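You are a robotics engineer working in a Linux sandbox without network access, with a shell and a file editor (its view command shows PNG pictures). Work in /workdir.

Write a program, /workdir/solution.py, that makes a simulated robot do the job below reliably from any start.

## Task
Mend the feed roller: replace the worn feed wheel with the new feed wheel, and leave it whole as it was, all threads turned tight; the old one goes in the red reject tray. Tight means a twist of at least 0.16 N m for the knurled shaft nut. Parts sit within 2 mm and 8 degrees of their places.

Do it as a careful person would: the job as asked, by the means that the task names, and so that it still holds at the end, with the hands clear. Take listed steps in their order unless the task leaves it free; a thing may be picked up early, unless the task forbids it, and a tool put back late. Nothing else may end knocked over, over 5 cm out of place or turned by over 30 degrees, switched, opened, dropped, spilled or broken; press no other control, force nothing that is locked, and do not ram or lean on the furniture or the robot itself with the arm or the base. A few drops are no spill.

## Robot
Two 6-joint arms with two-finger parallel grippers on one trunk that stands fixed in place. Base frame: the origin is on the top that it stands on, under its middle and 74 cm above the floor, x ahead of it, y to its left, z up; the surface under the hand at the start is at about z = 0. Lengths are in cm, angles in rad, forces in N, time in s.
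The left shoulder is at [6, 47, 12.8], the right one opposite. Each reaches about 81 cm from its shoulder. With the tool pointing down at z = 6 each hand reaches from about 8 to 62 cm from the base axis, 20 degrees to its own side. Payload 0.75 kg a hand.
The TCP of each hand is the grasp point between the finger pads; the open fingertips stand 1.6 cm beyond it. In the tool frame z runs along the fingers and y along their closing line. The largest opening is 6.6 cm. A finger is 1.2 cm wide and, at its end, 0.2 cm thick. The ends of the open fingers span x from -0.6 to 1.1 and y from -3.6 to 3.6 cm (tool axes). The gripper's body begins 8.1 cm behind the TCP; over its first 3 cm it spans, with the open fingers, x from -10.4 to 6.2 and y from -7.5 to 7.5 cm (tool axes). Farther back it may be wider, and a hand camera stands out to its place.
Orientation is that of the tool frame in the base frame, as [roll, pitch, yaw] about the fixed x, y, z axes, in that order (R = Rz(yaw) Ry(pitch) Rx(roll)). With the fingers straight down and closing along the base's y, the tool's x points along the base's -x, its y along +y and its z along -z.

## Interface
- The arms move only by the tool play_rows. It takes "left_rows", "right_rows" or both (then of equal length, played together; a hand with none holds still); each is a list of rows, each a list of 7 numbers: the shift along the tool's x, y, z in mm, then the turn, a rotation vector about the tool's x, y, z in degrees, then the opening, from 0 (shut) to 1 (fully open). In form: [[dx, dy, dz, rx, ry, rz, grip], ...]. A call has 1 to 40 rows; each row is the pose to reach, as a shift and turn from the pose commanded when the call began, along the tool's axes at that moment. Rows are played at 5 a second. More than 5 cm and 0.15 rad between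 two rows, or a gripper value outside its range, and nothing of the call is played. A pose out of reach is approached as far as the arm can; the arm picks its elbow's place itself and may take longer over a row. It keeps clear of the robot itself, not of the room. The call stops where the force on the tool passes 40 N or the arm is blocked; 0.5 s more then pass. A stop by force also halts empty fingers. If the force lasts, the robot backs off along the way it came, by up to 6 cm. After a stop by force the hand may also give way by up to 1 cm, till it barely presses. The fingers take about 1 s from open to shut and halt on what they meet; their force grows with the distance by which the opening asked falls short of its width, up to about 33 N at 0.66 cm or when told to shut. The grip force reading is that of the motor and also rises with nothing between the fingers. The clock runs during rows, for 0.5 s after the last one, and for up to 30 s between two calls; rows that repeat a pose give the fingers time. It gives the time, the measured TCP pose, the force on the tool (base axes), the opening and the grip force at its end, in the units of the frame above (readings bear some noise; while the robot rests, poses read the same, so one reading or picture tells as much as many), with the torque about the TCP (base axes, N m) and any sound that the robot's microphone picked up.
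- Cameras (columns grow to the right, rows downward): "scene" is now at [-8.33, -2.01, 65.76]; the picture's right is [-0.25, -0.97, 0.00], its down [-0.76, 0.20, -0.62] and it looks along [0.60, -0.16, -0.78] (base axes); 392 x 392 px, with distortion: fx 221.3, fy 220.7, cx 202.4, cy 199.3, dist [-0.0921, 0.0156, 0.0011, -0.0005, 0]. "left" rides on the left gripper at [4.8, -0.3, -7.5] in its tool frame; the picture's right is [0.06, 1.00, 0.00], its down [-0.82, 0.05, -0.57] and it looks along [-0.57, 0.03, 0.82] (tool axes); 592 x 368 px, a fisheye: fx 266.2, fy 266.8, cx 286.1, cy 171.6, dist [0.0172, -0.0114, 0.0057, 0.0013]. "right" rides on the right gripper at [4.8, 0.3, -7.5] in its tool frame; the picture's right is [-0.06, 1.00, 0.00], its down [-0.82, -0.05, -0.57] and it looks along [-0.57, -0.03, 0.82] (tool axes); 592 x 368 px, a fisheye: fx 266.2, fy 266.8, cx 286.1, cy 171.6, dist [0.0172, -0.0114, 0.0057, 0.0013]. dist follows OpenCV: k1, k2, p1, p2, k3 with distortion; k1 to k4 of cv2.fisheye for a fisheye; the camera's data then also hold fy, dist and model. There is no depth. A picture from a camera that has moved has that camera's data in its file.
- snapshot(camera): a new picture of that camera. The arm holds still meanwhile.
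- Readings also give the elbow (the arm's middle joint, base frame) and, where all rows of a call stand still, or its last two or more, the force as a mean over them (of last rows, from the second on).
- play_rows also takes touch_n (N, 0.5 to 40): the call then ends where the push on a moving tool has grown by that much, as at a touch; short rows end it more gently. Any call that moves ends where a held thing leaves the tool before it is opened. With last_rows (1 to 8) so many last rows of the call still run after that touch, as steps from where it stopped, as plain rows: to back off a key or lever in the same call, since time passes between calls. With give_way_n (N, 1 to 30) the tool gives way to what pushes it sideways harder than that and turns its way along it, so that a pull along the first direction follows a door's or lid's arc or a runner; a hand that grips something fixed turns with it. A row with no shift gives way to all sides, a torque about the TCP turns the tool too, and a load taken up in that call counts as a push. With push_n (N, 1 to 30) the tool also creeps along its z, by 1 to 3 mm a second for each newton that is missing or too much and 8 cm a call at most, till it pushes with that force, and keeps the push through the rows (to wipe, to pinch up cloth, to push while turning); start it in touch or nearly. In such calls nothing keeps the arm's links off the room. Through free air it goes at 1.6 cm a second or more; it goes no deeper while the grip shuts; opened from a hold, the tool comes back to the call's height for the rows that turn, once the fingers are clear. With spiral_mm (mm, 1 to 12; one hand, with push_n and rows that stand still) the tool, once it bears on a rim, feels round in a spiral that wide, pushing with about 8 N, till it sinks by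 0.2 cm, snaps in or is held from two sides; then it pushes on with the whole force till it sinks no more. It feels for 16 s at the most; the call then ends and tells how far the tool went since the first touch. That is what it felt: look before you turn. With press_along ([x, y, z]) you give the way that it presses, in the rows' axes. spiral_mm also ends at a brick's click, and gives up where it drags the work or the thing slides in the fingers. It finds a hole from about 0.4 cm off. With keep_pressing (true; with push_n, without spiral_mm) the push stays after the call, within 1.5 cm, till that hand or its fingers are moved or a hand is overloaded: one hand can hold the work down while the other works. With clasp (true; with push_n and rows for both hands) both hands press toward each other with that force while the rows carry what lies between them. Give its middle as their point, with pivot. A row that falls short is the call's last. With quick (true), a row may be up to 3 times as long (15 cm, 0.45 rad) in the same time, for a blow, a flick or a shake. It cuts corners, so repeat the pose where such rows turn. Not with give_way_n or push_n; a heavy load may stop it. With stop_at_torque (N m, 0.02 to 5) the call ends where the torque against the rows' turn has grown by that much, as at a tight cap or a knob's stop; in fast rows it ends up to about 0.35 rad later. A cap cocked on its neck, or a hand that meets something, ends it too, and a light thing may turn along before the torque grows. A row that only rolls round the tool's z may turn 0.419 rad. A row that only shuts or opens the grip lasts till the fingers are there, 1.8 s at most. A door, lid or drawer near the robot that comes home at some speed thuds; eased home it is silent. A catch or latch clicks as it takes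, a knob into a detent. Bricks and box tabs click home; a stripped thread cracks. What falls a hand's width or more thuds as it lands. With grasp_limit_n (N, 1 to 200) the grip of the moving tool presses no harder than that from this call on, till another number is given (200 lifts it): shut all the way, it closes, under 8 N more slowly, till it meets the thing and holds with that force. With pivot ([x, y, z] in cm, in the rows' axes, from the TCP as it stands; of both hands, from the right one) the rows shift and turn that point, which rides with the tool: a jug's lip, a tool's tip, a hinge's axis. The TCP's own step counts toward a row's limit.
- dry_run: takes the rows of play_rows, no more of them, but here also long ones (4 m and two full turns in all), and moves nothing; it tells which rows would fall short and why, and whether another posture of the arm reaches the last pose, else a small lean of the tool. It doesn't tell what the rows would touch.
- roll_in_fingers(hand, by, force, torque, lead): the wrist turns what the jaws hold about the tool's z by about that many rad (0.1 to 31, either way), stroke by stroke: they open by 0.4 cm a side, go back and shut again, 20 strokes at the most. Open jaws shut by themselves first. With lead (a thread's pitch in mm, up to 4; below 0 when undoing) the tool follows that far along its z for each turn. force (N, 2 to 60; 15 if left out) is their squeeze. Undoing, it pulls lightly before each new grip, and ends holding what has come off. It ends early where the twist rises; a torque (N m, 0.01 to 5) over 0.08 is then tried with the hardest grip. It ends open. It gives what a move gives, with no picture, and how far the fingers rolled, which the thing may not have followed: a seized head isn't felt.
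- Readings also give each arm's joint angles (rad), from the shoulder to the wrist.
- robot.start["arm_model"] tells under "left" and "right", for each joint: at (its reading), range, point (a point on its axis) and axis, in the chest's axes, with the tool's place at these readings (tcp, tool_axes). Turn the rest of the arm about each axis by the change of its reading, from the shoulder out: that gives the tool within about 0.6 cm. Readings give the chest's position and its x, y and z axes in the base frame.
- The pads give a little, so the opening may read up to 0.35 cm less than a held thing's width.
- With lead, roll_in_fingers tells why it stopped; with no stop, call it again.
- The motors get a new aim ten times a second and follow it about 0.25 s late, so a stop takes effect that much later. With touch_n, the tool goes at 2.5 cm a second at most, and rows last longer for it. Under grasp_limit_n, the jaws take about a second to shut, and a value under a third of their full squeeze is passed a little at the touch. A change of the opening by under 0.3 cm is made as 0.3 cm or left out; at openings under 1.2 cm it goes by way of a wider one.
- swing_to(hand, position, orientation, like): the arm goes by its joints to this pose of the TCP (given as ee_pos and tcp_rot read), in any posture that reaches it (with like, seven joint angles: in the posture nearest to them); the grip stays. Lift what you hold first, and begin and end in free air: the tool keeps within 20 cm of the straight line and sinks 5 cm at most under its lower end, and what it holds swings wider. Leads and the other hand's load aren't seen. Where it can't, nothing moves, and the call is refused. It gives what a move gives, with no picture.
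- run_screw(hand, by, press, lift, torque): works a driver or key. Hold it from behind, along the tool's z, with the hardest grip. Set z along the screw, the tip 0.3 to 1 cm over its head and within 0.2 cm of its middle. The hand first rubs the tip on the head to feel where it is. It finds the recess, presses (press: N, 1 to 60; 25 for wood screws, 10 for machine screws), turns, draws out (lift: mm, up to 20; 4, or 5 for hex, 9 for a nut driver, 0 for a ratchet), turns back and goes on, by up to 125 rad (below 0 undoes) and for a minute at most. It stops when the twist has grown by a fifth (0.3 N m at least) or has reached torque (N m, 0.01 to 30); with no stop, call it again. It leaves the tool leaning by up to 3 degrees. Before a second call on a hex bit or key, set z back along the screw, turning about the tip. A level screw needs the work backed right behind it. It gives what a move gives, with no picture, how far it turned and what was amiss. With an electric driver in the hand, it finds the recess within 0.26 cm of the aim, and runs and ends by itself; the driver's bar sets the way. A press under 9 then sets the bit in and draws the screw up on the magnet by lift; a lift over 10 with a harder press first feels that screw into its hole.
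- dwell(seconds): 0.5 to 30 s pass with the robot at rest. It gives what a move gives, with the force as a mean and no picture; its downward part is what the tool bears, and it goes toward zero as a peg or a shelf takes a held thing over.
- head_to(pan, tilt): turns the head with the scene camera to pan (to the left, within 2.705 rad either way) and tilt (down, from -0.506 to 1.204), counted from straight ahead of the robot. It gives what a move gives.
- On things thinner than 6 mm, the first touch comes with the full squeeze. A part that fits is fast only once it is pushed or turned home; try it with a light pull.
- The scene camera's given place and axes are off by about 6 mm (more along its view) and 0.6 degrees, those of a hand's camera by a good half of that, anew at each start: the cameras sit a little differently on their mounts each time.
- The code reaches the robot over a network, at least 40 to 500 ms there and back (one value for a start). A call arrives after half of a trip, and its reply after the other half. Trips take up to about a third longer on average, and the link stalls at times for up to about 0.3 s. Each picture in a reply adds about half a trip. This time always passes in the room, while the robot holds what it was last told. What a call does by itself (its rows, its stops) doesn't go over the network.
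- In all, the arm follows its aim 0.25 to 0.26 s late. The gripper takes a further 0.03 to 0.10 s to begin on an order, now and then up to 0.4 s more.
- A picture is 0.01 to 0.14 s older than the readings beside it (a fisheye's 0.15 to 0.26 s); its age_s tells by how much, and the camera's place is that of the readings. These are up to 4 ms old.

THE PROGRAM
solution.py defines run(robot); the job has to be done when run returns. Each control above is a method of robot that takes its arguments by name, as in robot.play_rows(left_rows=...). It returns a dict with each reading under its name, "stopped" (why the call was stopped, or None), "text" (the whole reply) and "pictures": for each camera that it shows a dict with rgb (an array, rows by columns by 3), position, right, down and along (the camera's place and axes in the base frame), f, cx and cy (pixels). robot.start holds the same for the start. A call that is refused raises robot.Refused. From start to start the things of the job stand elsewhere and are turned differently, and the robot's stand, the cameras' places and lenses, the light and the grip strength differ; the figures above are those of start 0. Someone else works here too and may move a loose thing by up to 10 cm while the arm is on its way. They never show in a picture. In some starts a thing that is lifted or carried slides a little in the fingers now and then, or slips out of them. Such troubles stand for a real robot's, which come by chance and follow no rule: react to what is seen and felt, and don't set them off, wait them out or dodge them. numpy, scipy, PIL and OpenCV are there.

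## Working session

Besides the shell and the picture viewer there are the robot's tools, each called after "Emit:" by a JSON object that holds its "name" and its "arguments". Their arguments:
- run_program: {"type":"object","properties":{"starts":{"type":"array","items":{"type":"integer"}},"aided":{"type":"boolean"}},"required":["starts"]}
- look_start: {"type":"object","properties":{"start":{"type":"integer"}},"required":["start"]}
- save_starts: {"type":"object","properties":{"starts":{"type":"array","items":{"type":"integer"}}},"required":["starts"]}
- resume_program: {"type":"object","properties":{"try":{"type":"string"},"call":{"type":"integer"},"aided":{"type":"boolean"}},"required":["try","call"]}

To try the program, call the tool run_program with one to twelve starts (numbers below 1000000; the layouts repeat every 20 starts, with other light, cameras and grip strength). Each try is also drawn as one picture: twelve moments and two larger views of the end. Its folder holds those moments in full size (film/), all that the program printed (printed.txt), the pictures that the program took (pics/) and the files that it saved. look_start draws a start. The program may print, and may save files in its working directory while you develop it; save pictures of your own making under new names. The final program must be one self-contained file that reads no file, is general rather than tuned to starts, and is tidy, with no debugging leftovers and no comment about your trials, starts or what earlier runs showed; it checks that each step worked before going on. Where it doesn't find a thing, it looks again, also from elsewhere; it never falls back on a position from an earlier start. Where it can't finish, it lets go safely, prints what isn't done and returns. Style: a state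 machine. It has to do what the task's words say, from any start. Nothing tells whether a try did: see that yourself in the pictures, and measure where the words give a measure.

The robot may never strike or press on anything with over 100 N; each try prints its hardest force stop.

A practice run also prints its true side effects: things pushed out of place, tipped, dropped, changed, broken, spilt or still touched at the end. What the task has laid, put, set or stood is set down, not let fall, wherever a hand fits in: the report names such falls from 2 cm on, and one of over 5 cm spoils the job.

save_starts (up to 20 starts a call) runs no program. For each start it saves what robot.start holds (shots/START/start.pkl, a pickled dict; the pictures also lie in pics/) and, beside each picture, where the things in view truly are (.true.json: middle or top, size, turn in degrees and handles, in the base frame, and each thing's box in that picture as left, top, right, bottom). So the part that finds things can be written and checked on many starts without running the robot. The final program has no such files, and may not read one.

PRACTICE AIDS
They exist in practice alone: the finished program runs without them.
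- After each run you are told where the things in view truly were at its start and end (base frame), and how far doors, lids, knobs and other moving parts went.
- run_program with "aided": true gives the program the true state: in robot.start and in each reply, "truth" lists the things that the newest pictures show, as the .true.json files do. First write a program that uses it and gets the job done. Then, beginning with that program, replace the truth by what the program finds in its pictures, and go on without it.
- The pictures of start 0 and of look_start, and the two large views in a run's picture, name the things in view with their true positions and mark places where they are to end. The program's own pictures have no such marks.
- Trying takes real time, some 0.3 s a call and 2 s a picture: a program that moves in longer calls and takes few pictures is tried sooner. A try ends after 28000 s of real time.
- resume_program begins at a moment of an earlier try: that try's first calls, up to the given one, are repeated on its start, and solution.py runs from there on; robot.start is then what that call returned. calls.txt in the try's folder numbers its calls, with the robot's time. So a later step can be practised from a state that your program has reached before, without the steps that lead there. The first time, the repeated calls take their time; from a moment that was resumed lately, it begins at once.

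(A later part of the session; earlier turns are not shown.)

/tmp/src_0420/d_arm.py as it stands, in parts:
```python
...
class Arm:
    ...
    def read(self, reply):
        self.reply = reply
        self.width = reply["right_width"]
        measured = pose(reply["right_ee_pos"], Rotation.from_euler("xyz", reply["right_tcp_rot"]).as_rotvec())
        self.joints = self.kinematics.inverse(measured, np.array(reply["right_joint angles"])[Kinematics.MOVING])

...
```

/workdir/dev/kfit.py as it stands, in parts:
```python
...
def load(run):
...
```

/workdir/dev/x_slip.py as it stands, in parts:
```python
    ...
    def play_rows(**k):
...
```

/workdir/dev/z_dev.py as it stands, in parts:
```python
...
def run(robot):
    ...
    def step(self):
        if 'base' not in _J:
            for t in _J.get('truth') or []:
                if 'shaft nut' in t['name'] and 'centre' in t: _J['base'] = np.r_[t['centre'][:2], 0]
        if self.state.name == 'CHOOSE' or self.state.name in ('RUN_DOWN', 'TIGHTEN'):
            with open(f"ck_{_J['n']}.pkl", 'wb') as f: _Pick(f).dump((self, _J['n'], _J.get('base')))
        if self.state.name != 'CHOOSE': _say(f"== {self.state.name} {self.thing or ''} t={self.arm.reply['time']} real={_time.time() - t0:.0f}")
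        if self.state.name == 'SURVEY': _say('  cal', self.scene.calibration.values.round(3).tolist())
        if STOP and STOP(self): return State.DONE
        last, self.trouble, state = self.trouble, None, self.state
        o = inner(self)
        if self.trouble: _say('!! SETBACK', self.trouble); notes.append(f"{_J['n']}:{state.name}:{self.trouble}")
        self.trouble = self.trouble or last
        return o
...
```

Emit:
{"name": "run_program", "arguments": {"starts": [2000,2001,2002,2003,2004,2006], "aided": true}}

```text
start 2000: the program ran to its end; ended at 848 s after 450 calls; force stops 0; side effects: none; picture: runs/050_start2000/film.png
truly, at the start (base frame, cm): feed wheel middle [39.6, -14.5, 5.6], turned -90.0 degrees; wheel spacer middle [39.6, -14.5, 7.6], turned -90.0 degrees; feed wheel middle [31.3, -21.6, 1.2], turned 110.0 degrees; wheel spacer middle [39.6, -14.5, 11.6], turned -90.0 degrees; feed wheel middle [39.6, -14.5, 13.6], turned -90.0 degrees; ball bearing middle [39.6, -14.5, 15.4], turned -90.0 degrees; chain sprocket middle [39.6, -14.5, 16.8], turned -90.0 degrees; knurled shaft nut middle [39.6, -14.5, 18.3], turned -90.0 degrees; worn feed wheel middle [39.6, -14.5, 9.6], turned -90.0 degrees; rail thumb nut middle [28.6, 41.5, 2.7], turned -90.0 degrees; terminal rail middle [34.1, 39.0, 3.1], turned -90.0 degrees; rail thumb nut middle [28.6, 36.5, 2.7], turned -90.0 degrees; housing end plate middle [40.6, 39.0, 3.4], turned -90.0 degrees; cable grommet middle [23.9, 34.0, 2.7], turned -90.0 degrees; housing parts board middle [35.1, 39.0, 1.3], turned -90.0 degrees; housing end plate middle [46.1, 39.0, 3.4], turned -90.0 degrees
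truly, at the end (base frame, cm): feed wheel middle [39.6, -14.5, 5.6], turned -90.0 degrees; wheel spacer middle [39.6, -14.5, 7.6], turned -90.0 degrees; feed wheel middle [39.6, -14.5, 9.6], turned -30.0 degrees; wheel spacer middle [39.5, -14.5, 11.6], turned -91.0 degrees; feed wheel middle [39.6, -14.5, 13.6], turned -151.0 degrees; ball bearing middle [39.6, -14.5, 15.4], turned -96.0 degrees; chain sprocket middle [39.6, -14.5, 16.8], turned -90.0 degrees; knurled shaft nut middle [39.6, -14.5, 18.3], turned 48.0 degrees; worn feed wheel middle [50.8, -0.7, 1.6], turned -86.0 degrees; rail thumb nut middle [28.6, 41.5, 2.7], turned -90.0 degrees; terminal rail middle [34.1, 39.0, 3.1], turned -90.0 degrees; rail thumb nut middle [28.6, 36.5, 2.7], turned -90.0 degrees; housing end plate middle [40.6, 39.0, 3.4], turned -90.0 degrees; cable grommet middle [23.9, 34.0, 2.7], turned -90.0 degrees; housing parts board middle [35.1, 39.0, 1.3], turned -90.0 degrees; rail spacer middle [28.6, 31.5, 2.4], turned -90.0 degrees
truly, parts that move: housing front flange turns from 0 (shut) to 110 (open) degrees: -0 at the start, -0 to -0 on the way, -0 at the end; housing rear flange turns from 0 (shut) to 110 (open) degrees: -0 at the start, -0 to -0 on the way, -0 at the end
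['131:PARK:feed wheel:r15z23w0.0', '215:DISCARD:worn feed wheel:r17z4w4.8', '238:PUT_ON:feed wheel:r0z22w0.0', '393:SCREW_ON:nut:r0z20w2.9']
The roller is mended.
calls 450 t=848.0 real=694

start 2001: the program ran to its end; ended at 954 s after 470 calls; force stops 0; side effects: none; picture: runs/050_start2001/film.png
truly, at the start (base frame, cm): feed wheel middle [39.6, -14.5, 5.6], turned -90.0 degrees; wheel spacer middle [39.6, -14.5, 7.6], turned -90.0 degrees; feed wheel middle [29.0, -17.7, 1.2], turned 5.0 degrees; wheel spacer middle [39.6, -14.5, 11.6], turned -90.0 degrees; feed wheel middle [39.6, -14.5, 13.6], turned -90.0 degrees; chain sprocket middle [39.6, -14.5, 16.8], turned -90.0 degrees; knurled shaft nut middle [39.6, -14.5, 18.3], turned -90.0 degrees; worn feed wheel middle [39.6, -14.5, 9.6], turned -90.0 degrees; red reject tray top [50.6, -0.5, 0.4], turned -90.0 degrees; rail thumb nut middle [28.6, 41.5, 2.7], turned -90.0 degrees; terminal rail middle [34.1, 39.0, 3.1], turned -90.0 degrees; rail thumb nut middle [28.6, 36.5, 2.7], turned -90.0 degrees; housing end plate middle [40.6, 39.0, 3.4], turned -90.0 degrees; cable grommet middle [23.9, 34.0, 2.7], turned -90.0 degrees; housing parts board middle [35.1, 39.0, 1.3], turned -90.0 degrees; housing end plate middle [46.1, 39.0, 3.4], turned -90.0 degrees
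truly, at the end (base frame, cm): feed wheel middle [39.6, -14.5, 5.6], turned -90.0 degrees; wheel spacer middle [39.6, -14.5, 7.6], turned -90.0 degrees; feed wheel middle [39.6, -14.5, 9.6], turned -151.0 degrees; wheel spacer middle [39.6, -14.5, 11.6], turned 27.0 degrees; feed wheel middle [39.6, -14.5, 13.6], turned -150.0 degrees; chain sprocket middle [39.6, -14.5, 16.8], turned -90.0 degrees; knurled shaft nut middle [39.6, -14.5, 18.3], turned 162.0 degrees; worn feed wheel middle [50.8, -0.7, 1.6], turned -89.0 degrees; red reject tray top [50.6, -0.5, 0.4], turned -90.0 degrees; rail thumb nut middle [28.6, 41.5, 2.7], turned -90.0 degrees; terminal rail middle [34.1, 39.0, 3.1], turned -90.0 degrees; rail thumb nut middle [28.6, 36.5, 2.7], turned -90.0 degrees; housing end plate middle [40.6, 39.0, 3.4], turned -90.0 degrees; cable grommet middle [23.9, 34.0, 2.7], turned -90.0 degrees; housing parts board middle [35.1, 39.0, 1.3], turned -90.0 degrees; housing end plate middle [46.1, 39.0, 3.4], turned -90.0 degrees
truly, parts that move: housing front flange turns from 0 (shut) to 110 (open) degrees: -0 at the start, -0 to -0 on the way, -0 at the end; housing rear flange turns from 0 (shut) to 110 (open) degrees: -0 at the start, -0 to -0 on the way, -0 at the end
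['168:PARK:spacer:r19z21w0.0', '223:DISCARD:worn feed wheel:r17z3w4.8', '361:SCREW_ON:nut:r0z21w2.9', '406:SCREW_ON:nut:r0z21w2.9']
The roller is mended.
calls 470 t=954.0 real=735

start 2002: the program ran to its end; ended at 756 s after 403 calls; force stops 0; side effects: none; picture: runs/050_start2002/film.png
truly, at the start (base frame, cm): feed wheel middle [34.6, -19.5, 5.6], turned -90.0 degrees; wheel spacer middle [34.6, -19.5, 7.6], turned -90.0 degrees; feed wheel middle [33.3, -31.4, 1.2], turned -47.0 degrees; wheel spacer middle [34.6, -19.5, 11.6], turned -90.0 degrees; feed wheel middle [34.6, -19.5, 13.6], turned -90.0 degrees; ball bearing middle [34.6, -19.5, 15.4], turned -90.0 degrees; chain sprocket middle [34.6, -19.5, 16.8], turned -90.0 degrees; knurled shaft nut middle [34.6, -19.5, 18.3], turned -90.0 degrees; worn feed wheel middle [34.6, -19.5, 9.6], turned -90.0 degrees; red reject tray top [45.6, -5.5, 0.4], turned -90.0 degrees; housing end plate middle [35.6, 34.0, 3.4], turned -90.0 degrees; rail thumb nut middle [23.6, 36.5, 2.7], turned -90.0 degrees; terminal rail middle [29.1, 34.0, 3.1], turned -90.0 degrees; housing end plate middle [41.1, 34.0, 3.4], turned -90.0 degrees; rail thumb nut middle [23.6, 31.5, 2.7], turned -90.0 degrees; housing parts board middle [30.1, 34.0, 1.3], turned -90.0 degrees
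truly, at the end (base frame, cm): feed wheel middle [34.6, -19.5, 5.6], turned -90.0 degrees; wheel spacer middle [34.6, -19.5, 7.6], turned -90.0 degrees; feed wheel middle [34.6, -19.5, 9.6], turned 30.0 degrees; wheel spacer middle [34.6, -19.5, 11.6], turned -96.0 degrees; feed wheel middle [34.6, -19.5, 13.6], turned -91.0 degrees; ball bearing middle [34.6, -19.5, 15.4], turned -90.0 degrees; chain sprocket middle [34.6, -19.5, 16.8], turned -90.0 degrees; knurled shaft nut middle [34.6, -19.5, 18.3], turned -105.0 degrees; worn feed wheel middle [45.5, -5.6, 1.6], turned 73.0 degrees; red reject tray top [45.6, -5.5, 0.4], turned -90.0 degrees; housing end plate middle [35.6, 34.0, 3.4], turned -90.0 degrees; rail thumb nut middle [23.6, 36.5, 2.7], turned -90.0 degrees; terminal rail middle [29.1, 34.0, 3.1], turned -90.0 degrees; housing end plate middle [41.1, 34.0, 3.4], turned -90.0 degrees; rail thumb nut middle [23.6, 31.5, 2.7], turned -90.0 degrees; housing parts board middle [30.1, 34.0, 1.3], turned -90.0 degrees
truly, parts that move: housing rear flange turns from 0 (shut) to 110 (open) degrees: -0 at the start, -0 to -0 on the way, -0 at the end; housing front flange turns from 0 (shut) to 110 (open) degrees: -0 at the start, -0 to -0 on the way, -0 at the end
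['66:UNSCREW:nut:r0z20w2.9', '142:PARK:feed wheel:r14z2w4.8', '195:PUT_ON:feed wheel:r0z20w0.9', '217:PUT_ON:spacer:r0z18w1.1']
The roller is mended.
calls 403 t=755.8 real=630

start 2003: the program ran to its end; ended at 763 s after 383 calls; force stops 0; side effects: none; picture: runs/050_start2003/film.png
truly, at the start (base frame, cm): feed wheel middle [39.6, -14.5, 5.6], turned -90.0 degrees; wheel spacer middle [39.6, -14.5, 7.6], turned -90.0 degrees; feed wheel middle [49.0, -21.0, 1.2], turned 57.0 degrees; wheel spacer middle [39.6, -14.5, 11.6], turned -90.0 degrees; feed wheel middle [39.6, -14.5, 13.6], turned -90.0 degrees; chain sprocket middle [39.6, -14.5, 16.8], turned -90.0 degrees; knurled shaft nut middle [39.6, -14.5, 18.3], turned -90.0 degrees; worn feed wheel middle [39.6, -14.5, 9.6], turned -90.0 degrees; red reject tray top [50.6, -0.5, 0.4], turned -90.0 degrees; rail thumb nut middle [28.6, 41.5, 2.7], turned -90.0 degrees; terminal rail middle [34.1, 39.0, 3.1], turned -90.0 degrees; rail thumb nut middle [28.6, 36.5, 2.7], turned -90.0 degrees; housing end plate middle [40.6, 39.0, 3.4], turned -90.0 degrees; cable grommet middle [23.9, 34.0, 2.7], turned -90.0 degrees; housing parts board middle [35.1, 39.0, 1.3], turned -90.0 degrees; housing end plate middle [46.1, 39.0, 3.4], turned -90.0 degrees
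truly, at the end (base frame, cm): feed wheel middle [39.6, -14.5, 5.6], turned -90.0 degrees; wheel spacer middle [39.6, -14.5, 7.6], turned -90.0 degrees; feed wheel middle [39.6, -14.5, 9.6], turned -30.0 degrees; wheel spacer middle [39.6, -14.5, 11.6], turned -90.0 degrees; feed wheel middle [39.6, -14.5, 13.6], turned -90.0 degrees; chain sprocket middle [39.6, -14.5, 16.8], turned -90.0 degrees; knurled shaft nut middle [39.6, -14.5, 18.3], turned 65.0 degrees; worn feed wheel middle [50.9, -0.7, 1.6], turned -89.0 degrees; red reject tray top [50.6, -0.5, 0.4], turned -90.0 degrees; rail thumb nut middle [28.6, 41.5, 2.7], turned -90.0 degrees; terminal rail middle [34.1, 39.0, 3.1], turned -90.0 degrees; housing end plate middle [40.6, 39.0, 3.4], turned -90.0 degrees; rail thumb nut middle [28.6, 36.5, 2.7], turned -90.0 degrees; cable grommet middle [23.9, 34.0, 2.7], turned -90.0 degrees; housing parts board middle [35.1, 39.0, 1.3], turned -90.0 degrees; housing end plate middle [46.1, 39.0, 3.4], turned -90.0 degrees
truly, parts that move: housing front flange turns from 0 (shut) to 110 (open) degrees: -0 at the start, -0 to -0 on the way, -0 at the end; housing rear flange turns from 0 (shut) to 110 (open) degrees: -0 at the start, -0 to -0 on the way, -0 at the end
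['172:DISCARD:worn feed wheel:r17z3w4.8', '318:SCREW_ON:nut:r0z20w2.9']
The roller is mended.
calls 383 t=763.2 real=615

start 2004: the program ran to its end; ended at 661 s after 368 calls; force stops 0; side effects: none; picture: runs/050_start2004/film.png
truly, at the start (base frame, cm): feed wheel middle [39.6, -14.5, 5.6], turned -90.0 degrees; wheel spacer middle [39.6, -14.5, 7.6], turned -90.0 degrees; feed wheel middle [48.7, -19.9, 1.2], turned -42.0 degrees; wheel spacer middle [39.6, -14.5, 11.6], turned -90.0 degrees; feed wheel middle [39.6, -14.5, 13.6], turned -90.0 degrees; chain sprocket middle [39.6, -14.5, 16.8], turned -90.0 degrees; knurled shaft nut middle [39.6, -14.5, 18.3], turned -90.0 degrees; worn feed wheel middle [39.6, -14.5, 9.6], turned -90.0 degrees; red reject tray top [50.6, -0.5, 0.4], turned -90.0 degrees; rail thumb nut middle [28.6, 41.5, 2.7], turned -90.0 degrees; terminal rail middle [34.1, 39.0, 3.1], turned -90.0 degrees; rail thumb nut middle [28.6, 36.5, 2.7], turned -90.0 degrees; housing end plate middle [40.6, 39.0, 3.4], turned -90.0 degrees; cable grommet middle [23.9, 34.0, 2.7], turned -90.0 degrees; housing parts board middle [35.1, 39.0, 1.3], turned -90.0 degrees; rail spacer middle [28.6, 31.5, 2.4], turned -90.0 degrees
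truly, at the end (base frame, cm): feed wheel middle [39.6, -14.5, 5.6], turned -90.0 degrees; wheel spacer middle [39.6, -14.5, 7.6], turned -90.0 degrees; feed wheel middle [39.6, -14.5, 9.6], turned 88.0 degrees; wheel spacer middle [39.6, -14.5, 11.6], turned -90.0 degrees; feed wheel middle [39.6, -14.5, 13.6], turned -150.0 degrees; chain sprocket middle [39.6, -14.5, 16.8], turned -90.0 degrees; knurled shaft nut middle [39.6, -14.5, 18.3], turned 70.0 degrees; worn feed wheel middle [50.8, -0.6, 1.6], turned -89.0 degrees; red reject tray top [50.6, -0.5, 0.4], turned -90.0 degrees; rail thumb nut middle [28.6, 41.5, 2.7], turned -90.0 degrees; terminal rail middle [34.1, 39.0, 3.1], turned -90.0 degrees; rail thumb nut middle [28.6, 36.5, 2.7], turned -90.0 degrees; housing end plate middle [40.6, 39.0, 3.4], turned -90.0 degrees; cable grommet middle [23.9, 34.0, 2.7], turned -90.0 degrees; housing parts board middle [35.1, 39.0, 1.3], turned -90.0 degrees; rail spacer middle [28.6, 31.5, 2.4], turned -90.0 degrees
truly, parts that move: housing front flange turns from 0 (shut) to 110 (open) degrees: -0 at the start, -0 to -0 on the way, -0 at the end; housing rear flange turns from 0 (shut) to 110 (open) degrees: -0 at the start, -0 to -0 on the way, -0 at the end
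['272:PUT_ON:bearing:r0z19w1.2', '350:TIGHTEN:nut:r0z20w2.8']
The roller is mended.
calls 368 t=661.4 real=561

start 2006: the program ran to its end; ended at 718 s after 393 calls; force stops 0; side effects: none; picture: runs/050_start2006/film.png
truly, at the start (base frame, cm): feed wheel middle [39.6, -14.5, 5.6], turned -90.0 degrees; wheel spacer middle [39.6, -14.5, 7.6], turned -90.0 degrees; feed wheel middle [34.6, -3.1, 1.2], turned 138.0 degrees; wheel spacer middle [39.6, -14.5, 11.6], turned -90.0 degrees; feed wheel middle [39.6, -14.5, 13.6], turned -90.0 degrees; chain sprocket middle [39.6, -14.5, 16.8], turned -90.0 degrees; knurled shaft nut middle [39.6, -14.5, 18.3], turned -90.0 degrees; worn feed wheel middle [39.6, -14.5, 9.6], turned -90.0 degrees; red reject tray top [42.2, -29.9, 0.4], turned -166.0 degrees; rail thumb nut middle [28.6, 41.5, 2.7], turned -90.0 degrees; terminal rail middle [34.1, 39.0, 3.1], turned -90.0 degrees; housing end plate middle [40.6, 39.0, 3.4], turned -90.0 degrees; rail thumb nut middle [28.6, 36.5, 2.7], turned -90.0 degrees; housing parts board middle [35.1, 39.0, 1.3], turned -90.0 degrees; cable grommet middle [23.9, 34.0, 2.7], turned -90.0 degrees; housing end plate middle [46.1, 39.0, 3.4], turned -90.0 degrees
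truly, at the end (base frame, cm): feed wheel middle [39.6, -14.5, 5.6], turned -90.0 degrees; wheel spacer middle [39.6, -14.5, 7.6], turned -90.0 degrees; feed wheel middle [39.6, -14.5, 9.6], turned 150.0 degrees; wheel spacer middle [39.5, -14.5, 11.6], turned -88.0 degrees; feed wheel middle [39.6, -14.5, 13.6], turned 90.0 degrees; chain sprocket middle [39.6, -14.5, 16.8], turned -90.0 degrees; knurled shaft nut middle [39.6, -14.5, 18.3], turned 61.0 degrees; worn feed wheel middle [42.0, -29.9, 1.6], turned -9.0 degrees; red reject tray top [42.2, -29.9, 0.4], turned -166.0 degrees; rail thumb nut middle [28.6, 41.5, 2.7], turned -90.0 degrees; terminal rail middle [34.1, 39.0, 3.1], turned -90.0 degrees; housing end plate middle [40.6, 39.0, 3.4], turned -90.0 degrees; rail thumb nut middle [28.6, 36.5, 2.7], turned -90.0 degrees; cable grommet middle [23.9, 34.0, 2.7], turned -90.0 degrees; housing parts board middle [35.1, 39.0, 1.3], turned -90.0 degrees; housing end plate middle [46.1, 39.0, 3.4], turned -90.0 degrees
truly, parts that move: housing front flange turns from 0 (shut) to 110 (open) degrees: -0 at the start, -0 to -0 on the way, -0 at the end; housing rear flange turns from 0 (shut) to 110 (open) degrees: -0 at the start, -0 to -0 on the way, -0 at the end
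['169:DISCARD:worn feed wheel:r15z3w4.9', '192:PUT_ON:feed wheel:r0z17w1.5', '217:PUT_ON:spacer:r0z16w1.6', '234:PUT_ON:feed wheel:r7z24w0.0']
The roller is mended.
calls 393 t=718.2 real=590
```

```bash
cd /workdir; for r in runs/050_*; do echo "## $r"; grep -E "LET GO|SETBACK" $r/dev.txt | cut -c1-90 | sed 's/#### //; s/!! SETBACK//' | tr '\n' ';'; echo; done; grep -A14 "LET GO.*SCREW_ON" runs/050_start2001/dev.txt | grep -E "==|pull|SETBACK|LET" | cut -c1-120 | head -30; ls runs/050_start2003/ck_* | head -8; grep -n "==" runs/050_start2003/dev.txt | head -9
```

```text
## runs/050_start2000
131 LET GO 131:PARK:feed wheel:r15z23w0.0;131  the feed wheel slipped from the fingers;215 LET GO 215:DISCARD:worn feed wheel:r17z4w4.8;238 LET GO 238:PUT_ON:feed wheel:r0z22w0.0;238  the feed wheel slipped from the fingers;393 LET GO 393:SCREW_ON:nut:r0z20w2.9;
## runs/050_start2001
168 LET GO 168:PARK:spacer:r19z21w0.0;168  the spacer slipped from the fingers;184  the spacer does not lie as it did;223 LET GO 223:DISCARD:worn feed wheel:r17z3w4.8;278  the feed wheel slipped from the fingers;361 LET GO 361:SCREW_ON:nut:r0z21w2.9;362  the nut slipped from the fingers;373  the nut slipped from the fingers;406 LET GO 406:SCREW_ON:nut:r0z21w2.9;
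## runs/050_start2002
66 LET GO 66:UNSCREW:nut:r0z20w2.9;142 LET GO 142:PARK:feed wheel:r14z2w4.8;195 LET GO 195:PUT_ON:feed wheel:r0z20w0.9;195  the feed wheel slipped from the fingers;217 LET GO 217:PUT_ON:spacer:r0z18w1.1;217  the spacer slipped from the fingers;308  the nut's thread did not catch;309  the nut slipped from the fingers;323  the nut slipped from the fingers;
## runs/050_start2003
172 LET GO 172:DISCARD:worn feed wheel:r17z3w4.8;270  the sprocket does not lie as it did;318 LET GO 318:SCREW_ON:nut:r0z20w2.9;
## runs/050_start2004
223  the feed wheel does not lie as it did;272 LET GO 272:PUT_ON:bearing:r0z19w1.2;272  the bearing slipped from the fingers;350 LET GO 350:TIGHTEN:nut:r0z20w2.8;
## runs/050_start2006
169 LET GO 169:DISCARD:worn feed wheel:r15z3w4.9;192 LET GO 192:PUT_ON:feed wheel:r0z17w1.5;192  the feed wheel slipped from the fingers;217 LET GO 217:PUT_ON:spacer:r0z16w1.6;217  the spacer slipped from the fingers;234 LET GO 234:PUT_ON:feed wheel:r7z24w0.0;234  the feed wheel slipped from the fingers;
361 #### LET GO 361:SCREW_ON:nut:r0z21w2.9
362 !! SETBACK the nut slipped from the fingers
362 == SEARCH the nut t=729.4 real=582
367 == UNSCREW the nut t=739.8 real=589
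373 !! SETBACK the nut slipped from the fingers
373 == SEARCH the nut t=754.5 real=597
379 == UNSCREW the nut t=762.0 real=602
406 #### LET GO 406:SCREW_ON:nut:r0z21w2.9
411   pull False part [ 0.01 -0.17 19.7 ] yaw 74.2 tilt 1.9 F [9.2, 6.0, -2.9] Mz 0.02 w 2.89  err [ 0.01 -0.17  0.8 ] y
411 == RUN_DOWN the nut t=826.4 real=652
452 == TIGHTEN the nut t=926.4 real=716
runs/050_start2003/ck_101.pkl
runs/050_start2003/ck_111.pkl
runs/050_start2003/ck_116.pkl
runs/050_start2003/ck_126.pkl
runs/050_start2003/ck_131.pkl
runs/050_start2003/ck_141.pkl
runs/050_start2003/ck_147.pkl
runs/050_start2003/ck_157.pkl
1:0 == FIND_ROLLER  t=0.0 real=0
3:15 == CALIBRATE  t=25.6 real=44
11:39 == SURVEY  t=72.5 real=77
13:39 == SEARCH the reject tray t=72.5 real=85
16:42 == SEARCH the feed wheel t=81.7 real=90
19:46 == UNSCREW the nut t=88.1 real=95
29:88 == PARK the nut t=181.5 real=167
34:97 == TAKE_OFF the sprocket t=199.9 real=188
36:101 == PARK the sprocket t=209.5 real=195
```

```bash
cd /workdir; cat > dev/span.py <<'E'
import pickle,sys,numpy as np
np.set_printoptions(precision=2,suppress=True,linewidth=200)
L,_=pickle.load(open(f'/workdir/runs/{sys.argv[1]}/log.pkl','rb')); a,b=map(int,sys.argv[2:4])
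for n,name,k,o,ex in L:
    if a<=n<=b and name in('play_rows','swing_to'):
        t=[t for t in o.get('truth',[]) if 'shaft nut' in t['name'] and 'centre' in t]; r=np.array(k.get('right_rows',[[0]*7]))
        print(n,ex['state'][:6],len(r),np.round(r[-1,[2,5,6]],1),'at',o['right_ee_pos'],'w',o['right_width'],'F',o['right_wrist_force'],'Mz',o['right_moment'][2],(t[0]['centre'],t[0]['yaw'],t[0]['tilt']) if t else '',(o['stopped'] or '')[:18],(o['stopped'] or '')[31:55])
E
python dev/span.py 050_start2001 356 386; echo; python dev/span.py 050_start2002 301 336
```

```text
356 SCREW_ 31 [-170.1 -135.3    0. ] at [38.96, -14.18, 21.93] w 2.89 F [4.8, 5.3, 0.9] Mz 0.01 ([39.6, -14.6, 20.7], 44.0, 0)  
359 SCREW_ 1 [3.7 0.  0. ] at [39.02, -14.11, 21.43] w 2.89 F [5.1, 4.1, 1.9] Mz 0.0 ([39.7, -14.6, 20.2], 45.0, 1)  
360 SCREW_ 3 [0.  0.  0.6] at [38.99, -14.11, 21.44] w 3.88 F [4.4, 3.2, 1.4] Mz 0.02 ([39.6, -14.5, 19.1], 46.0, 0)  
361 SCREW_ 2 [0 0 0] at [38.92, -14.07, 21.46] w 2.85 F [3.3, 4.6, 0.1] Mz -0.13 ([39.6, -14.5, 19.1], 47.0, 0)  
362 SCREW_ 4 [-5.4 -0.1  0. ] at [38.74, -14.13, 22.52] w 0.0 F [-0.3, 0.2, 0.6] Mz 0.03 ([39.6, -14.5, 19.1], 46.0, 0) stopped in row 2 ( the held thing left the 
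363 SEARCH 1 [-9.5  0.1  0. ] at [37.94, -14.63, 23.73] w 0.0 F [-5.2, -3.6, -2.9] Mz -0.01 ([39.6, -14.5, 19.1], 46.0, 0)  
364 SEARCH 1 [0 0 0] at [37.84, -14.53, 23.67] w 0.0 F [-3.4, -3.2, -1.2] Mz -0.01 ([39.6, -14.5, 19.1], 46.0, 0)  
365 SEARCH 30 [ 33.5 168.7   1. ] at [32.65, -16.2, 20.32] w 6.61 F [0.6, -0.4, 2.6] Mz -0.01 ([39.6, -14.5, 19.1], 46.0, 0)  
368 UNSCRE 22 [-41.9 118.1   0.7] at [39.24, -14.04, 23.26] w 4.71 F [4.1, 4.2, 2.5] Mz 0.01 ([39.6, -14.5, 19.1], 46.0, 0)  
369 UNSCRE 5 [25.  -0.   0.7] at [39.32, -14.01, 20.73] w 4.71 F [6.2, 4.6, 2.3] Mz 0.0 ([39.6, -14.5, 19.1], 46.0, 0)  
370 UNSCRE 2 [ 9.9 -0.2  0.7] at [39.22, -13.92, 20.57] w 4.71 F [2.6, 2.9, 2.1] Mz 0.02 ([39.6, -14.5, 19.1], 46.0, 0)  
371 UNSCRE 2 [-3.1  0.5  0.7] at [39.17, -14.0, 20.63] w 4.71 F [-3.6, -2.1, -2.9] Mz 0.0 ([39.6, -14.5, 19.1], 46.0, 0)  
372 UNSCRE 2 [0. 0. 0.] at [39.26, -14.02, 20.66] w 2.89 F [-0.6, -0.2, -1.8] Mz 0.01 ([39.6, -14.5, 19.1], 46.0, 0)  
373 UNSCRE 17 [-0.  73.5  0. ] at [37.65, -12.9, 20.86] w 0.0 F [0.7, 1.7, 1.7] Mz -0.02 ([39.6, -14.5, 19.0], -25.0, 0) stopped in row 7 ( the held thing left the 
374 SEARCH 2 [-25.6  -0.4   0. ] at [38.06, -13.38, 23.71] w 0.0 F [-4.3, -3.9, -3.3] Mz 0.0 ([39.6, -14.5, 19.0], -25.0, 0)  
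375 SEARCH 1 [0 0 0] at [38.15, -13.34, 23.54] w 0.0 F [-4.3, -5.2, -2.6] Mz 0.0 ([39.6, -14.5, 19.0], -25.0, 0)  
376 SEARCH 9 [ 34.6 -31.9   1. ] at [34.4, -19.14, 20.18] w 6.61 F [0.9, 0.4, 1.3] Mz 0.02 ([39.6, -14.5, 19.0], -25.0, 0)  
380 UNSCRE 27 [-43.8 145.7   0.7] at [39.13, -13.94, 23.28] w 4.71 F [4.4, 4.3, 2.7] Mz 0.02 ([39.6, -14.5, 19.0], -25.0, 0)  
381 UNSCRE 5 [24.8  0.5  0.7] at [39.11, -13.96, 20.55] w 4.71 F [5.6, 4.9, 2.9] Mz 0.04 ([39.6, -14.5, 19.0], -25.0, 0)  
382 UNSCRE 2 [10.6  0.2  0.7] at [39.2, -13.92, 20.18] w 4.71 F [-0.1, 1.2, 0.4] Mz 0.01 ([39.6, -14.5, 19.0], -25.0, 0)  
383 UNSCRE 2 [-14.5  -0.5   0.7] at [39.2, -13.97, 20.4] w 4.71 F [-0.5, 0.3, -2.1] Mz 0.01 ([39.6, -14.5, 19.0], -25.0, 0)  
384 UNSCRE 2 [0. 0. 0.] at [39.24, -14.02, 20.44] w 2.81 F [0.8, 2.4, -5.4] Mz 0.01 ([39.6, -14.5, 19.0], -25.0, 0)  
385 UNSCRE 17 [-0.  73.5  0. ] at [39.27, -14.05, 20.73] w 2.81 F [0.5, 0.0, -2.5] Mz -0.01 ([39.6, -14.5, 19.3], -99.0, 0)  
386 UNSCRE 4 [13.5 -0.1  0. ] at [39.22, -14.01, 20.81] w 2.81 F [-4.4, -4.7, -3.2] Mz 0.02 ([39.6, -14.5, 19.4], -98.0, 0)  

301 SCREW_ 30 [-165.2 -131.7    0. ] at [34.36, -19.52, 21.7] w 2.84 F [3.9, 4.4, 0.8] Mz -0.01 ([34.7, -19.4, 20.6], -4.0, 0)  
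304 SCREW_ 3 [9.4 0.  0. ] at [34.33, -19.48, 20.73] w 2.84 F [4.1, 4.2, 1.0] Mz 0.02 ([34.7, -19.4, 19.6], -3.0, 1)  
305 SCREW_ 5 [14.7 -0.1  0. ] at [34.37, -19.54, 20.21] w 2.9 F [1.8, 0.5, 6.4] Mz -0.03 ([34.6, -19.5, 19.1], 7.0, 0)  
306 SCREW_ 40 [ -6.7 -73.4   0. ] at [34.55, -19.75, 20.08] w 2.9 F [3.7, 2.0, 1.8] Mz 0.03 ([34.6, -19.5, 18.9], 81.0, 0)  
307 SCREW_ 4 [-9.8  0.1  0. ] at [34.55, -19.77, 20.25] w 2.9 F [-0.6, 0.1, -23.7] Mz -0.03 ([34.6, -19.5, 18.9], 81.0, 0)  
308 SCREW_ 3 [-5.  -0.2  0. ] at [34.53, -19.84, 20.59] w 2.9 F [-0.6, -0.6, -23.0] Mz 0.0 ([34.6, -19.5, 18.9], 81.0, 0)  
309 SCREW_ 40 [-16.4 116.8   0. ] at [34.56, -19.75, 23.64] w 0.0 F [0.4, -0.7, -2.4] Mz 0.01 ([34.6, -19.5, 18.9], 80.0, 0) stopped in row 3 ( the held thing left the 
310 SEARCH 1 [-5.  0.  0.] at [34.52, -19.76, 23.71] w 0.0 F [-0.3, 0.6, -1.1] Mz -0.02 ([34.6, -19.5, 18.9], 80.0, 0)  
311 SEARCH 1 [0 0 0] at [34.5, -19.76, 23.72] w 0.0 F [2.8, 2.7, 1.4] Mz 0.01 ([34.6, -19.5, 18.9], 80.0, 0)  
312 SEARCH 21 [  46.9 -111.7    1. ] at [27.98, -21.68, 19.96] w 6.6 F [0.3, 0.6, 2.4] Mz 0.02 ([34.6, -19.5, 18.9], 80.0, 0)  
316 UNSCRE 22 [-33.2 118.9   0.7] at [34.69, -19.43, 22.99] w 4.69 F [0.0, 0.3, 1.9] Mz 0.02 ([34.6, -19.5, 18.9], 80.0, 0)  
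317 UNSCRE 5 [30.1 -0.2  0.7] at [34.67, -19.4, 20.16] w 4.69 F [1.4, 0.0, 1.9] Mz 0.0 ([34.6, -19.5, 18.9], 80.0, 0)  
318 UNSCRE 2 [0. 0. 0.] at [34.61, -19.4, 19.92] w 2.9 F [-0.1, -1.5, 8.0] Mz -0.01 ([34.6, -19.5, 18.9], 80.0, 0)  
319 UNSCRE 17 [-0.  73.5  0. ] at [34.69, -19.51, 20.01] w 2.9 F [-0.3, 0.4, 7.2] Mz -0.04 ([34.6, -19.5, 19.1], 5.0, 0)  
320 UNSCRE 4 [-24.8  -0.5   0. ] at [34.63, -19.49, 20.22] w 2.9 F [2.4, 0.7, -22.9] Mz -0.01 ([34.6, -19.5, 19.1], 5.0, 0)  
321 UNSCRE 3 [-5.   0.1  0. ] at [34.55, -19.53, 20.73] w 2.9 F [0.0, -0.2, -22.7] Mz 0.02 ([34.6, -19.5, 19.1], 5.0, 0)  
322 UNSCRE 1 [-3.4  0.3  0. ] at [34.54, -19.51, 20.84] w 2.9 F [0.1, 0.4, -23.9] Mz 0.02 ([34.6, -19.5, 19.1], 5.0, 0)  
323 SCREW_ 3 [ 6.9 -0.   0. ] at [34.79, -19.43, 23.28] w 0.0 F [1.4, 1.7, 0.6] Mz 0.01 ([34.6, -19.5, 19.1], 5.0, 0) stopped in row 3 ( the held thing left the 
324 SEARCH 1 [-8.8  0.   0. ] at [34.69, -19.43, 23.29] w 0.0 F [-0.9, 0.1, -2.1] Mz 0.0 ([34.6, -19.5, 19.1], 5.0, 0)  
325 SEARCH 1 [0 0 0] at [34.65, -19.39, 23.48] w 0.0 F [-0.5, -0.3, -1.8] Mz -0.03 ([34.6, -19.5, 19.1], 5.0, 0)  
326 SEARCH 26 [ 46.3 140.8   1. ] at [30.0, -24.52, 20.0] w 6.6 F [0.1, 0.9, 2.6] Mz 0.0 ([34.6, -19.5, 19.1], 5.0, 0)  
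329 UNSCRE 27 [-33.5 145.9   0.7] at [34.65, -19.47, 22.9] w 4.69 F [1.9, 0.6, 2.3] Mz 0.05 ([34.6, -19.5, 19.1], 5.0, 0)  
330 UNSCRE 5 [29.1  0.   0.7] at [34.52, -19.33, 20.31] w 4.69 F [0.3, -0.4, 1.7] Mz 0.0 ([34.6, -19.5, 19.1], 5.0, 0)  
331 UNSCRE 2 [-6.5  0.2  0.7] at [34.68, -19.44, 20.22] w 4.69 F [0.1, 0.3, 0.4] Mz -0.02 ([34.6, -19.5, 19.1], 5.0, 0)  
332 UNSCRE 2 [0. 0. 0.] at [34.6, -19.47, 20.23] w 2.81 F [0.1, 2.5, 0.2] Mz -0.02 ([34.6, -19.5, 19.1], 5.0, 0)  
333 UNSCRE 17 [-0.  73.5  0. ] at [34.65, -19.48, 20.23] w 2.81 F [0.8, 4.2, 7.2] Mz -0.03 ([34.6, -19.5, 19.1], -70.0, 0)  
334 UNSCRE 4 [-15.8  -0.3   0. ] at [34.62, -19.49, 21.03] w 2.81 F [-1.1, -1.1, -3.6] Mz -0.05 ([34.6, -19.5, 19.9], -69.0, 0)  
335 UNSCRE 3 [-7.5 -0.1  0. ] at [34.54, -19.44, 21.24] w 2.81 F [1.0, 0.6, -3.7] Mz -0.02 ([34.5, -19.4, 20.1], -69.0, 0)  
336 UNSCRE 1 [9.7 0.3 0. ] at [34.51, -19.43, 21.39] w 2.81 F [-1.3, -1.4, -2.2] Mz 0.0 ([34.5, -19.4, 20.2], -69.0, 0)  
```

```bash
cd /workdir; cat > solution.py <<'E'
def run(robot):
    def show(i, o):
        t = [t for t in o.get("truth", []) if "shaft nut" in t["name"] and "centre" in t]
        print(i, o["right_ee_pos"], o["right_width"], o["right_wrist_force"], o["right_moment"], t and (t[0]["centre"], t[0]["yaw"], t[0]["tilt"]), (o["stopped"] or "")[:60])
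    robot.snapshot(camera="right")
    show(0, robot.dwell(seconds=0.5))
    for i in range(1, 11):
        o = robot.play_rows(right_rows=[[0, 0, 0, 0, 0, -16.9, 0]]); show(i, o)
        if o["stopped"]: break
E
cat > dev/pulls.py <<'E'
import pickle,glob,sys,re,numpy as np
# each light pull at the nut: rise and vertical force after each of its two steps
R=[]
for r in [r for a in sys.argv[1:] for r in sorted(glob.glob(f'/workdir/runs/{a}_*'))]:
    try: L,_=pickle.load(open(r+'/log.pkl','rb'))
    except Exception: continue
    C={e[0]:e for e in L}; txt=open(r+'/dev.txt').read()
    for n,res in re.findall(r'^(\d+)   pull (True|False)',txt,re.M):
        n=int(n); s=n
        while s in C and len(C[s][2].get('right_rows',[]))<10: s-=1
        if s not in C: continue
        z0=C[s][3]['right_ee_pos'][2]; f0=C[s][3]['right_wrist_force'][2]; last=n if res=='True' else n-1
        R.append((res,C[s][4]['state'][:2],r[-7:].strip('start'),f0,[(round(C[k][3]['right_ee_pos'][2]-z0,2),C[k][3]['right_wrist_force'][2]) for k in range(s+1,last+1)]))
for res in('True','False'):
  for st in('UN','SC'):
    X=[x for x in R if x[0]==res and x[1]==st]
    if not X: continue
    for k in(0,1):
        A=np.array([x[4][k] for x in X if len(x[4])>k])
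        if len(A): print(res,st,'step',k,len(A),'rise',np.percentile(A[:,0],[0,10,50,90,100]).round(2),'Fz',np.percentile(A[:,1],[0,10,50,90,100]).round(1))
print([x for x in R if x[0]=='True' and min(f for _,f in x[4])<-8]); print([x for x in R if x[0]=='False' and x[4][-1][1]>-10])
E
python dev/pulls.py 035 036 037 038 039 04[0-3] 049 050
```

```text
True UN step 0 72 rise [0.1  0.16 0.4  0.6  0.8 ] Fz [-23.4  -4.1  -3.3  -2.4   0.4]
True UN step 1 72 rise [0.45 0.63 0.92 1.17 1.38] Fz [-23.3  -4.   -3.1  -2.3  -1.2]
True SC step 0 1 rise [0.17 0.17 0.17 0.17 0.17] Fz [-23.7 -23.7 -23.7 -23.7 -23.7]
True SC step 1 1 rise [0.51 0.51 0.51 0.51 0.51] Fz [-23. -23. -23. -23. -23.]
False UN step 0 74 rise [-0.08 -0.01  0.01  0.04  0.1 ] Fz [-22.4 -16.7  -3.4   0.1   0.9]
False SC step 0 43 rise [-0.09 -0.01  0.    0.02  0.05] Fz [-22.2 -14.1  -7.2  -5.2   3.7]
False SC step 1 6 rise [-0.08 -0.05 -0.01  0.02  0.02] Fz [-19.  -14.6  -7.8  -3.2  -0.3]
[('True', 'UN', '122', -3.3, [(0.22, -23.4), (0.45, -23.3)]), ('True', 'SC', '2002', 1.8, [(0.17, -23.7), (0.51, -23.0)]), ('True', 'UN', '2002', 7.2, [(0.21, -22.9), (0.72, -22.7)])]
[('False', 'UN', '107', 5.0, [(0.03, -1.3)]), ('False', 'SC', '107', -0.5, [(0.02, -7.0)]), ('False', 'UN', '109', 0.3, [(-0.01, -3.3)]), ('False', 'UN', '111', -2.1, [(-0.01, 0.6)]), ('False', 'UN', '114', -1.6, [(-0.03, -1.8)]), ('False', 'SC', '118', 1.8, [(0.01, -8.8)]), ('False', 'UN', '121', -4.5, [(0.0, -6.3)]), ('False', 'UN', '138', 1.8, [(0.01, 0.2)]), ('False', 'UN', '139', 2.2, [(0.02, -7.0)]), ('False', 'UN', '105', -0.2, [(0.09, -3.0)]), ('False', 'SC', '105', -1.2, [(0.0, -5.5)]), ('False', 'UN', '111', -0.2, [(0.0, 0.7)]), ('False', 'SC', '111', -4.1, [(0.0, -7.3)]), ('False', 'UN', '112', -0.1, [(0.04, -0.5)]), ('False', 'UN', '114',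 4.2, [(0.0, -7.6)]), ('False', 'SC', '114', 2.8, [(0.0, 2.9), (-0.02, -7.1)]), ('False', 'SC', '119', 2.8, [(0.0, -5.7)]), ('False', 'UN', '120', -0.1, [(0.01, -1.0)]), ('False', 'SC', '120', 2.0, [(0.01, -7.8)]), ('False', 'UN', '121', 0.9, [(-0.03, -0.9)]), ('False', 'SC', '121', -1.6, [(-0.03, -6.1)]), ('False', 'UN', '123', -0.6, [(0.01, -7.0)]), ('False', 'SC', '123', -2.4, [(-0.03, -6.1)]), ('False', 'UN', '126', -0.7, [(0.0, -1.1)]), ('False', 'UN', '138', -0.1, [(0.01, -0.1)]), ('False', 'UN', '139', 0.2, [(0.0, -1.7)]), ('False', 'SC', '139', -9.3, [(0.0, -7.0)]), ('False', 'UN', '21', -1.3, [(-0.03, 0.9)]), ('False', 'UN', '22', -1.2, [(0.01, -6.2)]), ('False', 'UN', '23', -0.2, [(-0.02, 0.6)]), ('False', 'UN', '24', 0.3, [(0.0, -1.0)]), ('False', 'UN', '25', 1.0, [(0.1, -3.1)]), ('False', 'UN', '27', 1.0, [(0.02, -1.7)]), ('False', 'UN', '29', -0.1, [(-0.01, -3.4)]), ('False', 'UN', '30', 5.9, [(0.01, -5.0)]), ('False', 'UN', '42', 0.4, [(0.02, -6.2)]), ('False', 'UN', '43', -0.4, [(-0.01, 0.5)]), ('False', 'UN', '44', 0.8, [(0.0, -0.4)]), ('False', 'UN', '45', 0.0, [(0.0, -1.3)]), ('False', 'UN', '47', 1.2, [(0.01, -0.6)]), ('False', 'UN', '48', -1.2, [(0.01, -1.2)]), ('False', 'SC', '46', 1.5, [(0.0, -5.1)]), ('False', 'SC', '200', 1.7, [(0.01, -7.4)]), ('False', 'SC', '201', 0.9, [(-0.03, -5.9)]), ('False', 'UN', '203', -0.2, [(-0.02, 0.1)]), ('False', 'SC', '203', 2.0, [(-0.01, -7.0)]), ('False', 'UN', '204', 6.0, [(0.01, -9.4)]), ('False', 'UN', '204', -2.4, [(-0.08, -2.9)]), ('False', 'SC', '205', 0.8, [(0.01, -7.4)]), ('False', 'UN', '206', -0.4, [(0.0, -0.6)]), ('False', 'SC', '206', -2.1, [(0.0, -7.6)]), ('False', 'SC', '207', -2.9, [(0.03, -7.2)]), ('False', 'UN', '208', -3.7, [(0.01, -0.6)]), ('False', 'SC', '208', -2.4, [(0.01, -8.2)]), ('False',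 'UN', '210', -5.3, [(0.01, -0.1)]), ('False', 'SC', '210', 0.0, [(0.01, -6.9)]), ('False', 'UN', '211', -1.3, [(0.07, -3.4)]), ('False', 'SC', '211', -0.8, [(0.0, -6.3)]), ('False', 'UN', '212', -5.2, [(0.01, -1.3)]), ('False', 'SC', '212', -4.3, [(0.05, -8.0)]), ('False', 'UN', '213', -4.1, [(-0.01, 0.1)]), ('False', 'SC', '213', -1.0, [(0.0, -8.1)]), ('False', 'UN', '214', 0.8, [(-0.02, -0.6)]), ('False', 'UN', '215', -3.7, [(0.01, -1.6)]), ('False', 'SC', '215', 2.0, [(-0.01, -7.6)]), ('False', 'UN', '216', 3.7, [(0.01, -5.5)]), ('False', 'SC', '216', 0.5, [(0.0, -6.9)]), ('False', 'SC', '217', -2.2, [(0.02, -6.9)]), ('False', 'SC', '218', 0.0, [(0.0, -3.5), (0.02, -6.0)]), ('False', 'UN', '219', -0.6, [(0.08, -3.7)]), ('False', 'SC', '219', -2.7, [(0.0, -6.7)]), ('False', 'UN', '1327', -0.1, [(0.02, -1.1)]), ('False', 'SC', '1327', -4.6, [(0.02, -7.2)]), ('False', 'UN', '2000', -1.0, [(-0.01, -0.2)]), ('False', 'UN', '2001', 0.1, [(0.01, 0.4)]), ('False', 'UN', '2001', -2.5, [(0.08, -3.2)]), ('False', 'SC', '2001', -1.8, [(0.0, -5.7), (-0.02, -8.5)]), ('False', 'UN', '2003', 7.0, [(0.01, -1.6)]), ('False', 'SC', '2004', -1.4, [(-0.01, -6.5)]), ('False', 'SC', '2006', 2.7, [(-0.01, -6.7)])]
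```

Emit:
{"name": "resume_program", "arguments": {"try": "050_start2001", "call": 372, "aided": true}}

```text
start 2001: the program ran to its end; ended at 760 s after 7 calls; force stops 0; side effects: roll nut is still touched; picture: runs/051_start2001/film.png
truly, at the start (base frame, cm): feed wheel middle [39.6, -14.5, 5.6], turned -90.0 degrees; wheel spacer middle [39.6, -14.5, 7.6], turned -90.0 degrees; feed wheel middle [29.0, -17.7, 1.2], turned 5.0 degrees; wheel spacer middle [39.6, -14.5, 11.6], turned -90.0 degrees; feed wheel middle [39.6, -14.5, 13.6], turned -90.0 degrees; chain sprocket middle [39.6, -14.5, 16.8], turned -90.0 degrees; knurled shaft nut middle [39.6, -14.5, 18.3], turned -90.0 degrees; worn feed wheel middle [39.6, -14.5, 9.6], turned -90.0 degrees; red reject tray top [50.6, -0.5, 0.4], turned -90.0 degrees; rail thumb nut middle [28.6, 41.5, 2.7], turned -90.0 degrees; terminal rail middle [34.1, 39.0, 3.1], turned -90.0 degrees; rail thumb nut middle [28.6, 36.5, 2.7], turned -90.0 degrees; housing end plate middle [40.6, 39.0, 3.4], turned -90.0 degrees; cable grommet middle [23.9, 34.0, 2.7], turned -90.0 degrees; housing parts board middle [35.1, 39.0, 1.3], turned -90.0 degrees; housing end plate middle [46.1, 39.0, 3.4], turned -90.0 degrees
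truly, at the end (base frame, cm): feed wheel middle [39.6, -14.5, 5.6], turned -90.0 degrees; wheel spacer middle [39.6, -14.5, 7.6], turned -90.0 degrees; feed wheel middle [39.6, -14.5, 9.6], turned -151.0 degrees; wheel spacer middle [39.6, -14.5, 11.6], turned 27.0 degrees; feed wheel middle [39.6, -14.5, 13.6], turned -150.0 degrees; chain sprocket middle [39.6, -14.5, 16.8], turned -90.0 degrees; knurled shaft nut middle [39.6, -14.5, 19.0], turned -11.0 degrees; worn feed wheel middle [50.8, -0.7, 1.6], turned -89.0 degrees; red reject tray top [50.6, -0.5, 0.4], turned -90.0 degrees; reject tray middle [50.6, -0.5, 1.5], turned -90.0 degrees; rail thumb nut middle [28.6, 41.5, 2.7], turned -90.0 degrees; terminal rail middle [34.1, 39.0, 3.1], turned -90.0 degrees; rail thumb nut middle [28.6, 36.5, 2.7], turned -90.0 degrees; housing end plate middle [40.6, 39.0, 3.4], turned -90.0 degrees; cable grommet middle [23.9, 34.0, 2.7], turned -90.0 degrees; housing parts board middle [35.1, 39.0, 1.3], turned -90.0 degrees
truly, parts that move: housing front flange turns from 0 (shut) to 110 (open) degrees: -0 at the start, -0 to -0 on the way, -0 at the end; housing rear flange turns from 0 (shut) to 110 (open) degrees: -0 at the start, -0 to -0 on the way, -0 at the end
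0 [39.26, -14.02, 20.65] 2.89 [-0.6, -1.0, 0.5] [-0.02, 0.1, -0.03] ([39.6, -14.5, 19.1], 46.0, 0) 
1 [39.27, -13.97, 20.66] 2.85 [-0.5, 2.0, 0.5] [-0.14, 0.07, -0.44] ([39.6, -14.5, 19.1], 47.0, 0) 
2 [39.05, -13.64, 20.67] 2.81 [-3.7, 1.2, 4.2] [0.02, 0.0, -0.21] ([39.6, -14.5, 19.1], 47.0, 0) 
3 [38.65, -13.36, 20.7] 2.55 [-7.2, 2.8, -0.2] [0.21, -0.1, -0.04] ([39.6, -14.5, 19.1], 47.0, 0) 
4 [38.17, -13.33, 20.68] 2.17 [-12.6, -2.4, 4.6] [0.04, -0.06, -0.31] ([39.6, -14.5, 19.1], 47.0, 0) 
5 [37.57, -12.98, 20.72] 0.0 [2.0, 1.6, 1.9] [-0.06, 0.07, 0.03] ([39.6, -14.5, 19.0], -11.0, 0) stopped in row 1 (right hand): the held thing left the tool;
```

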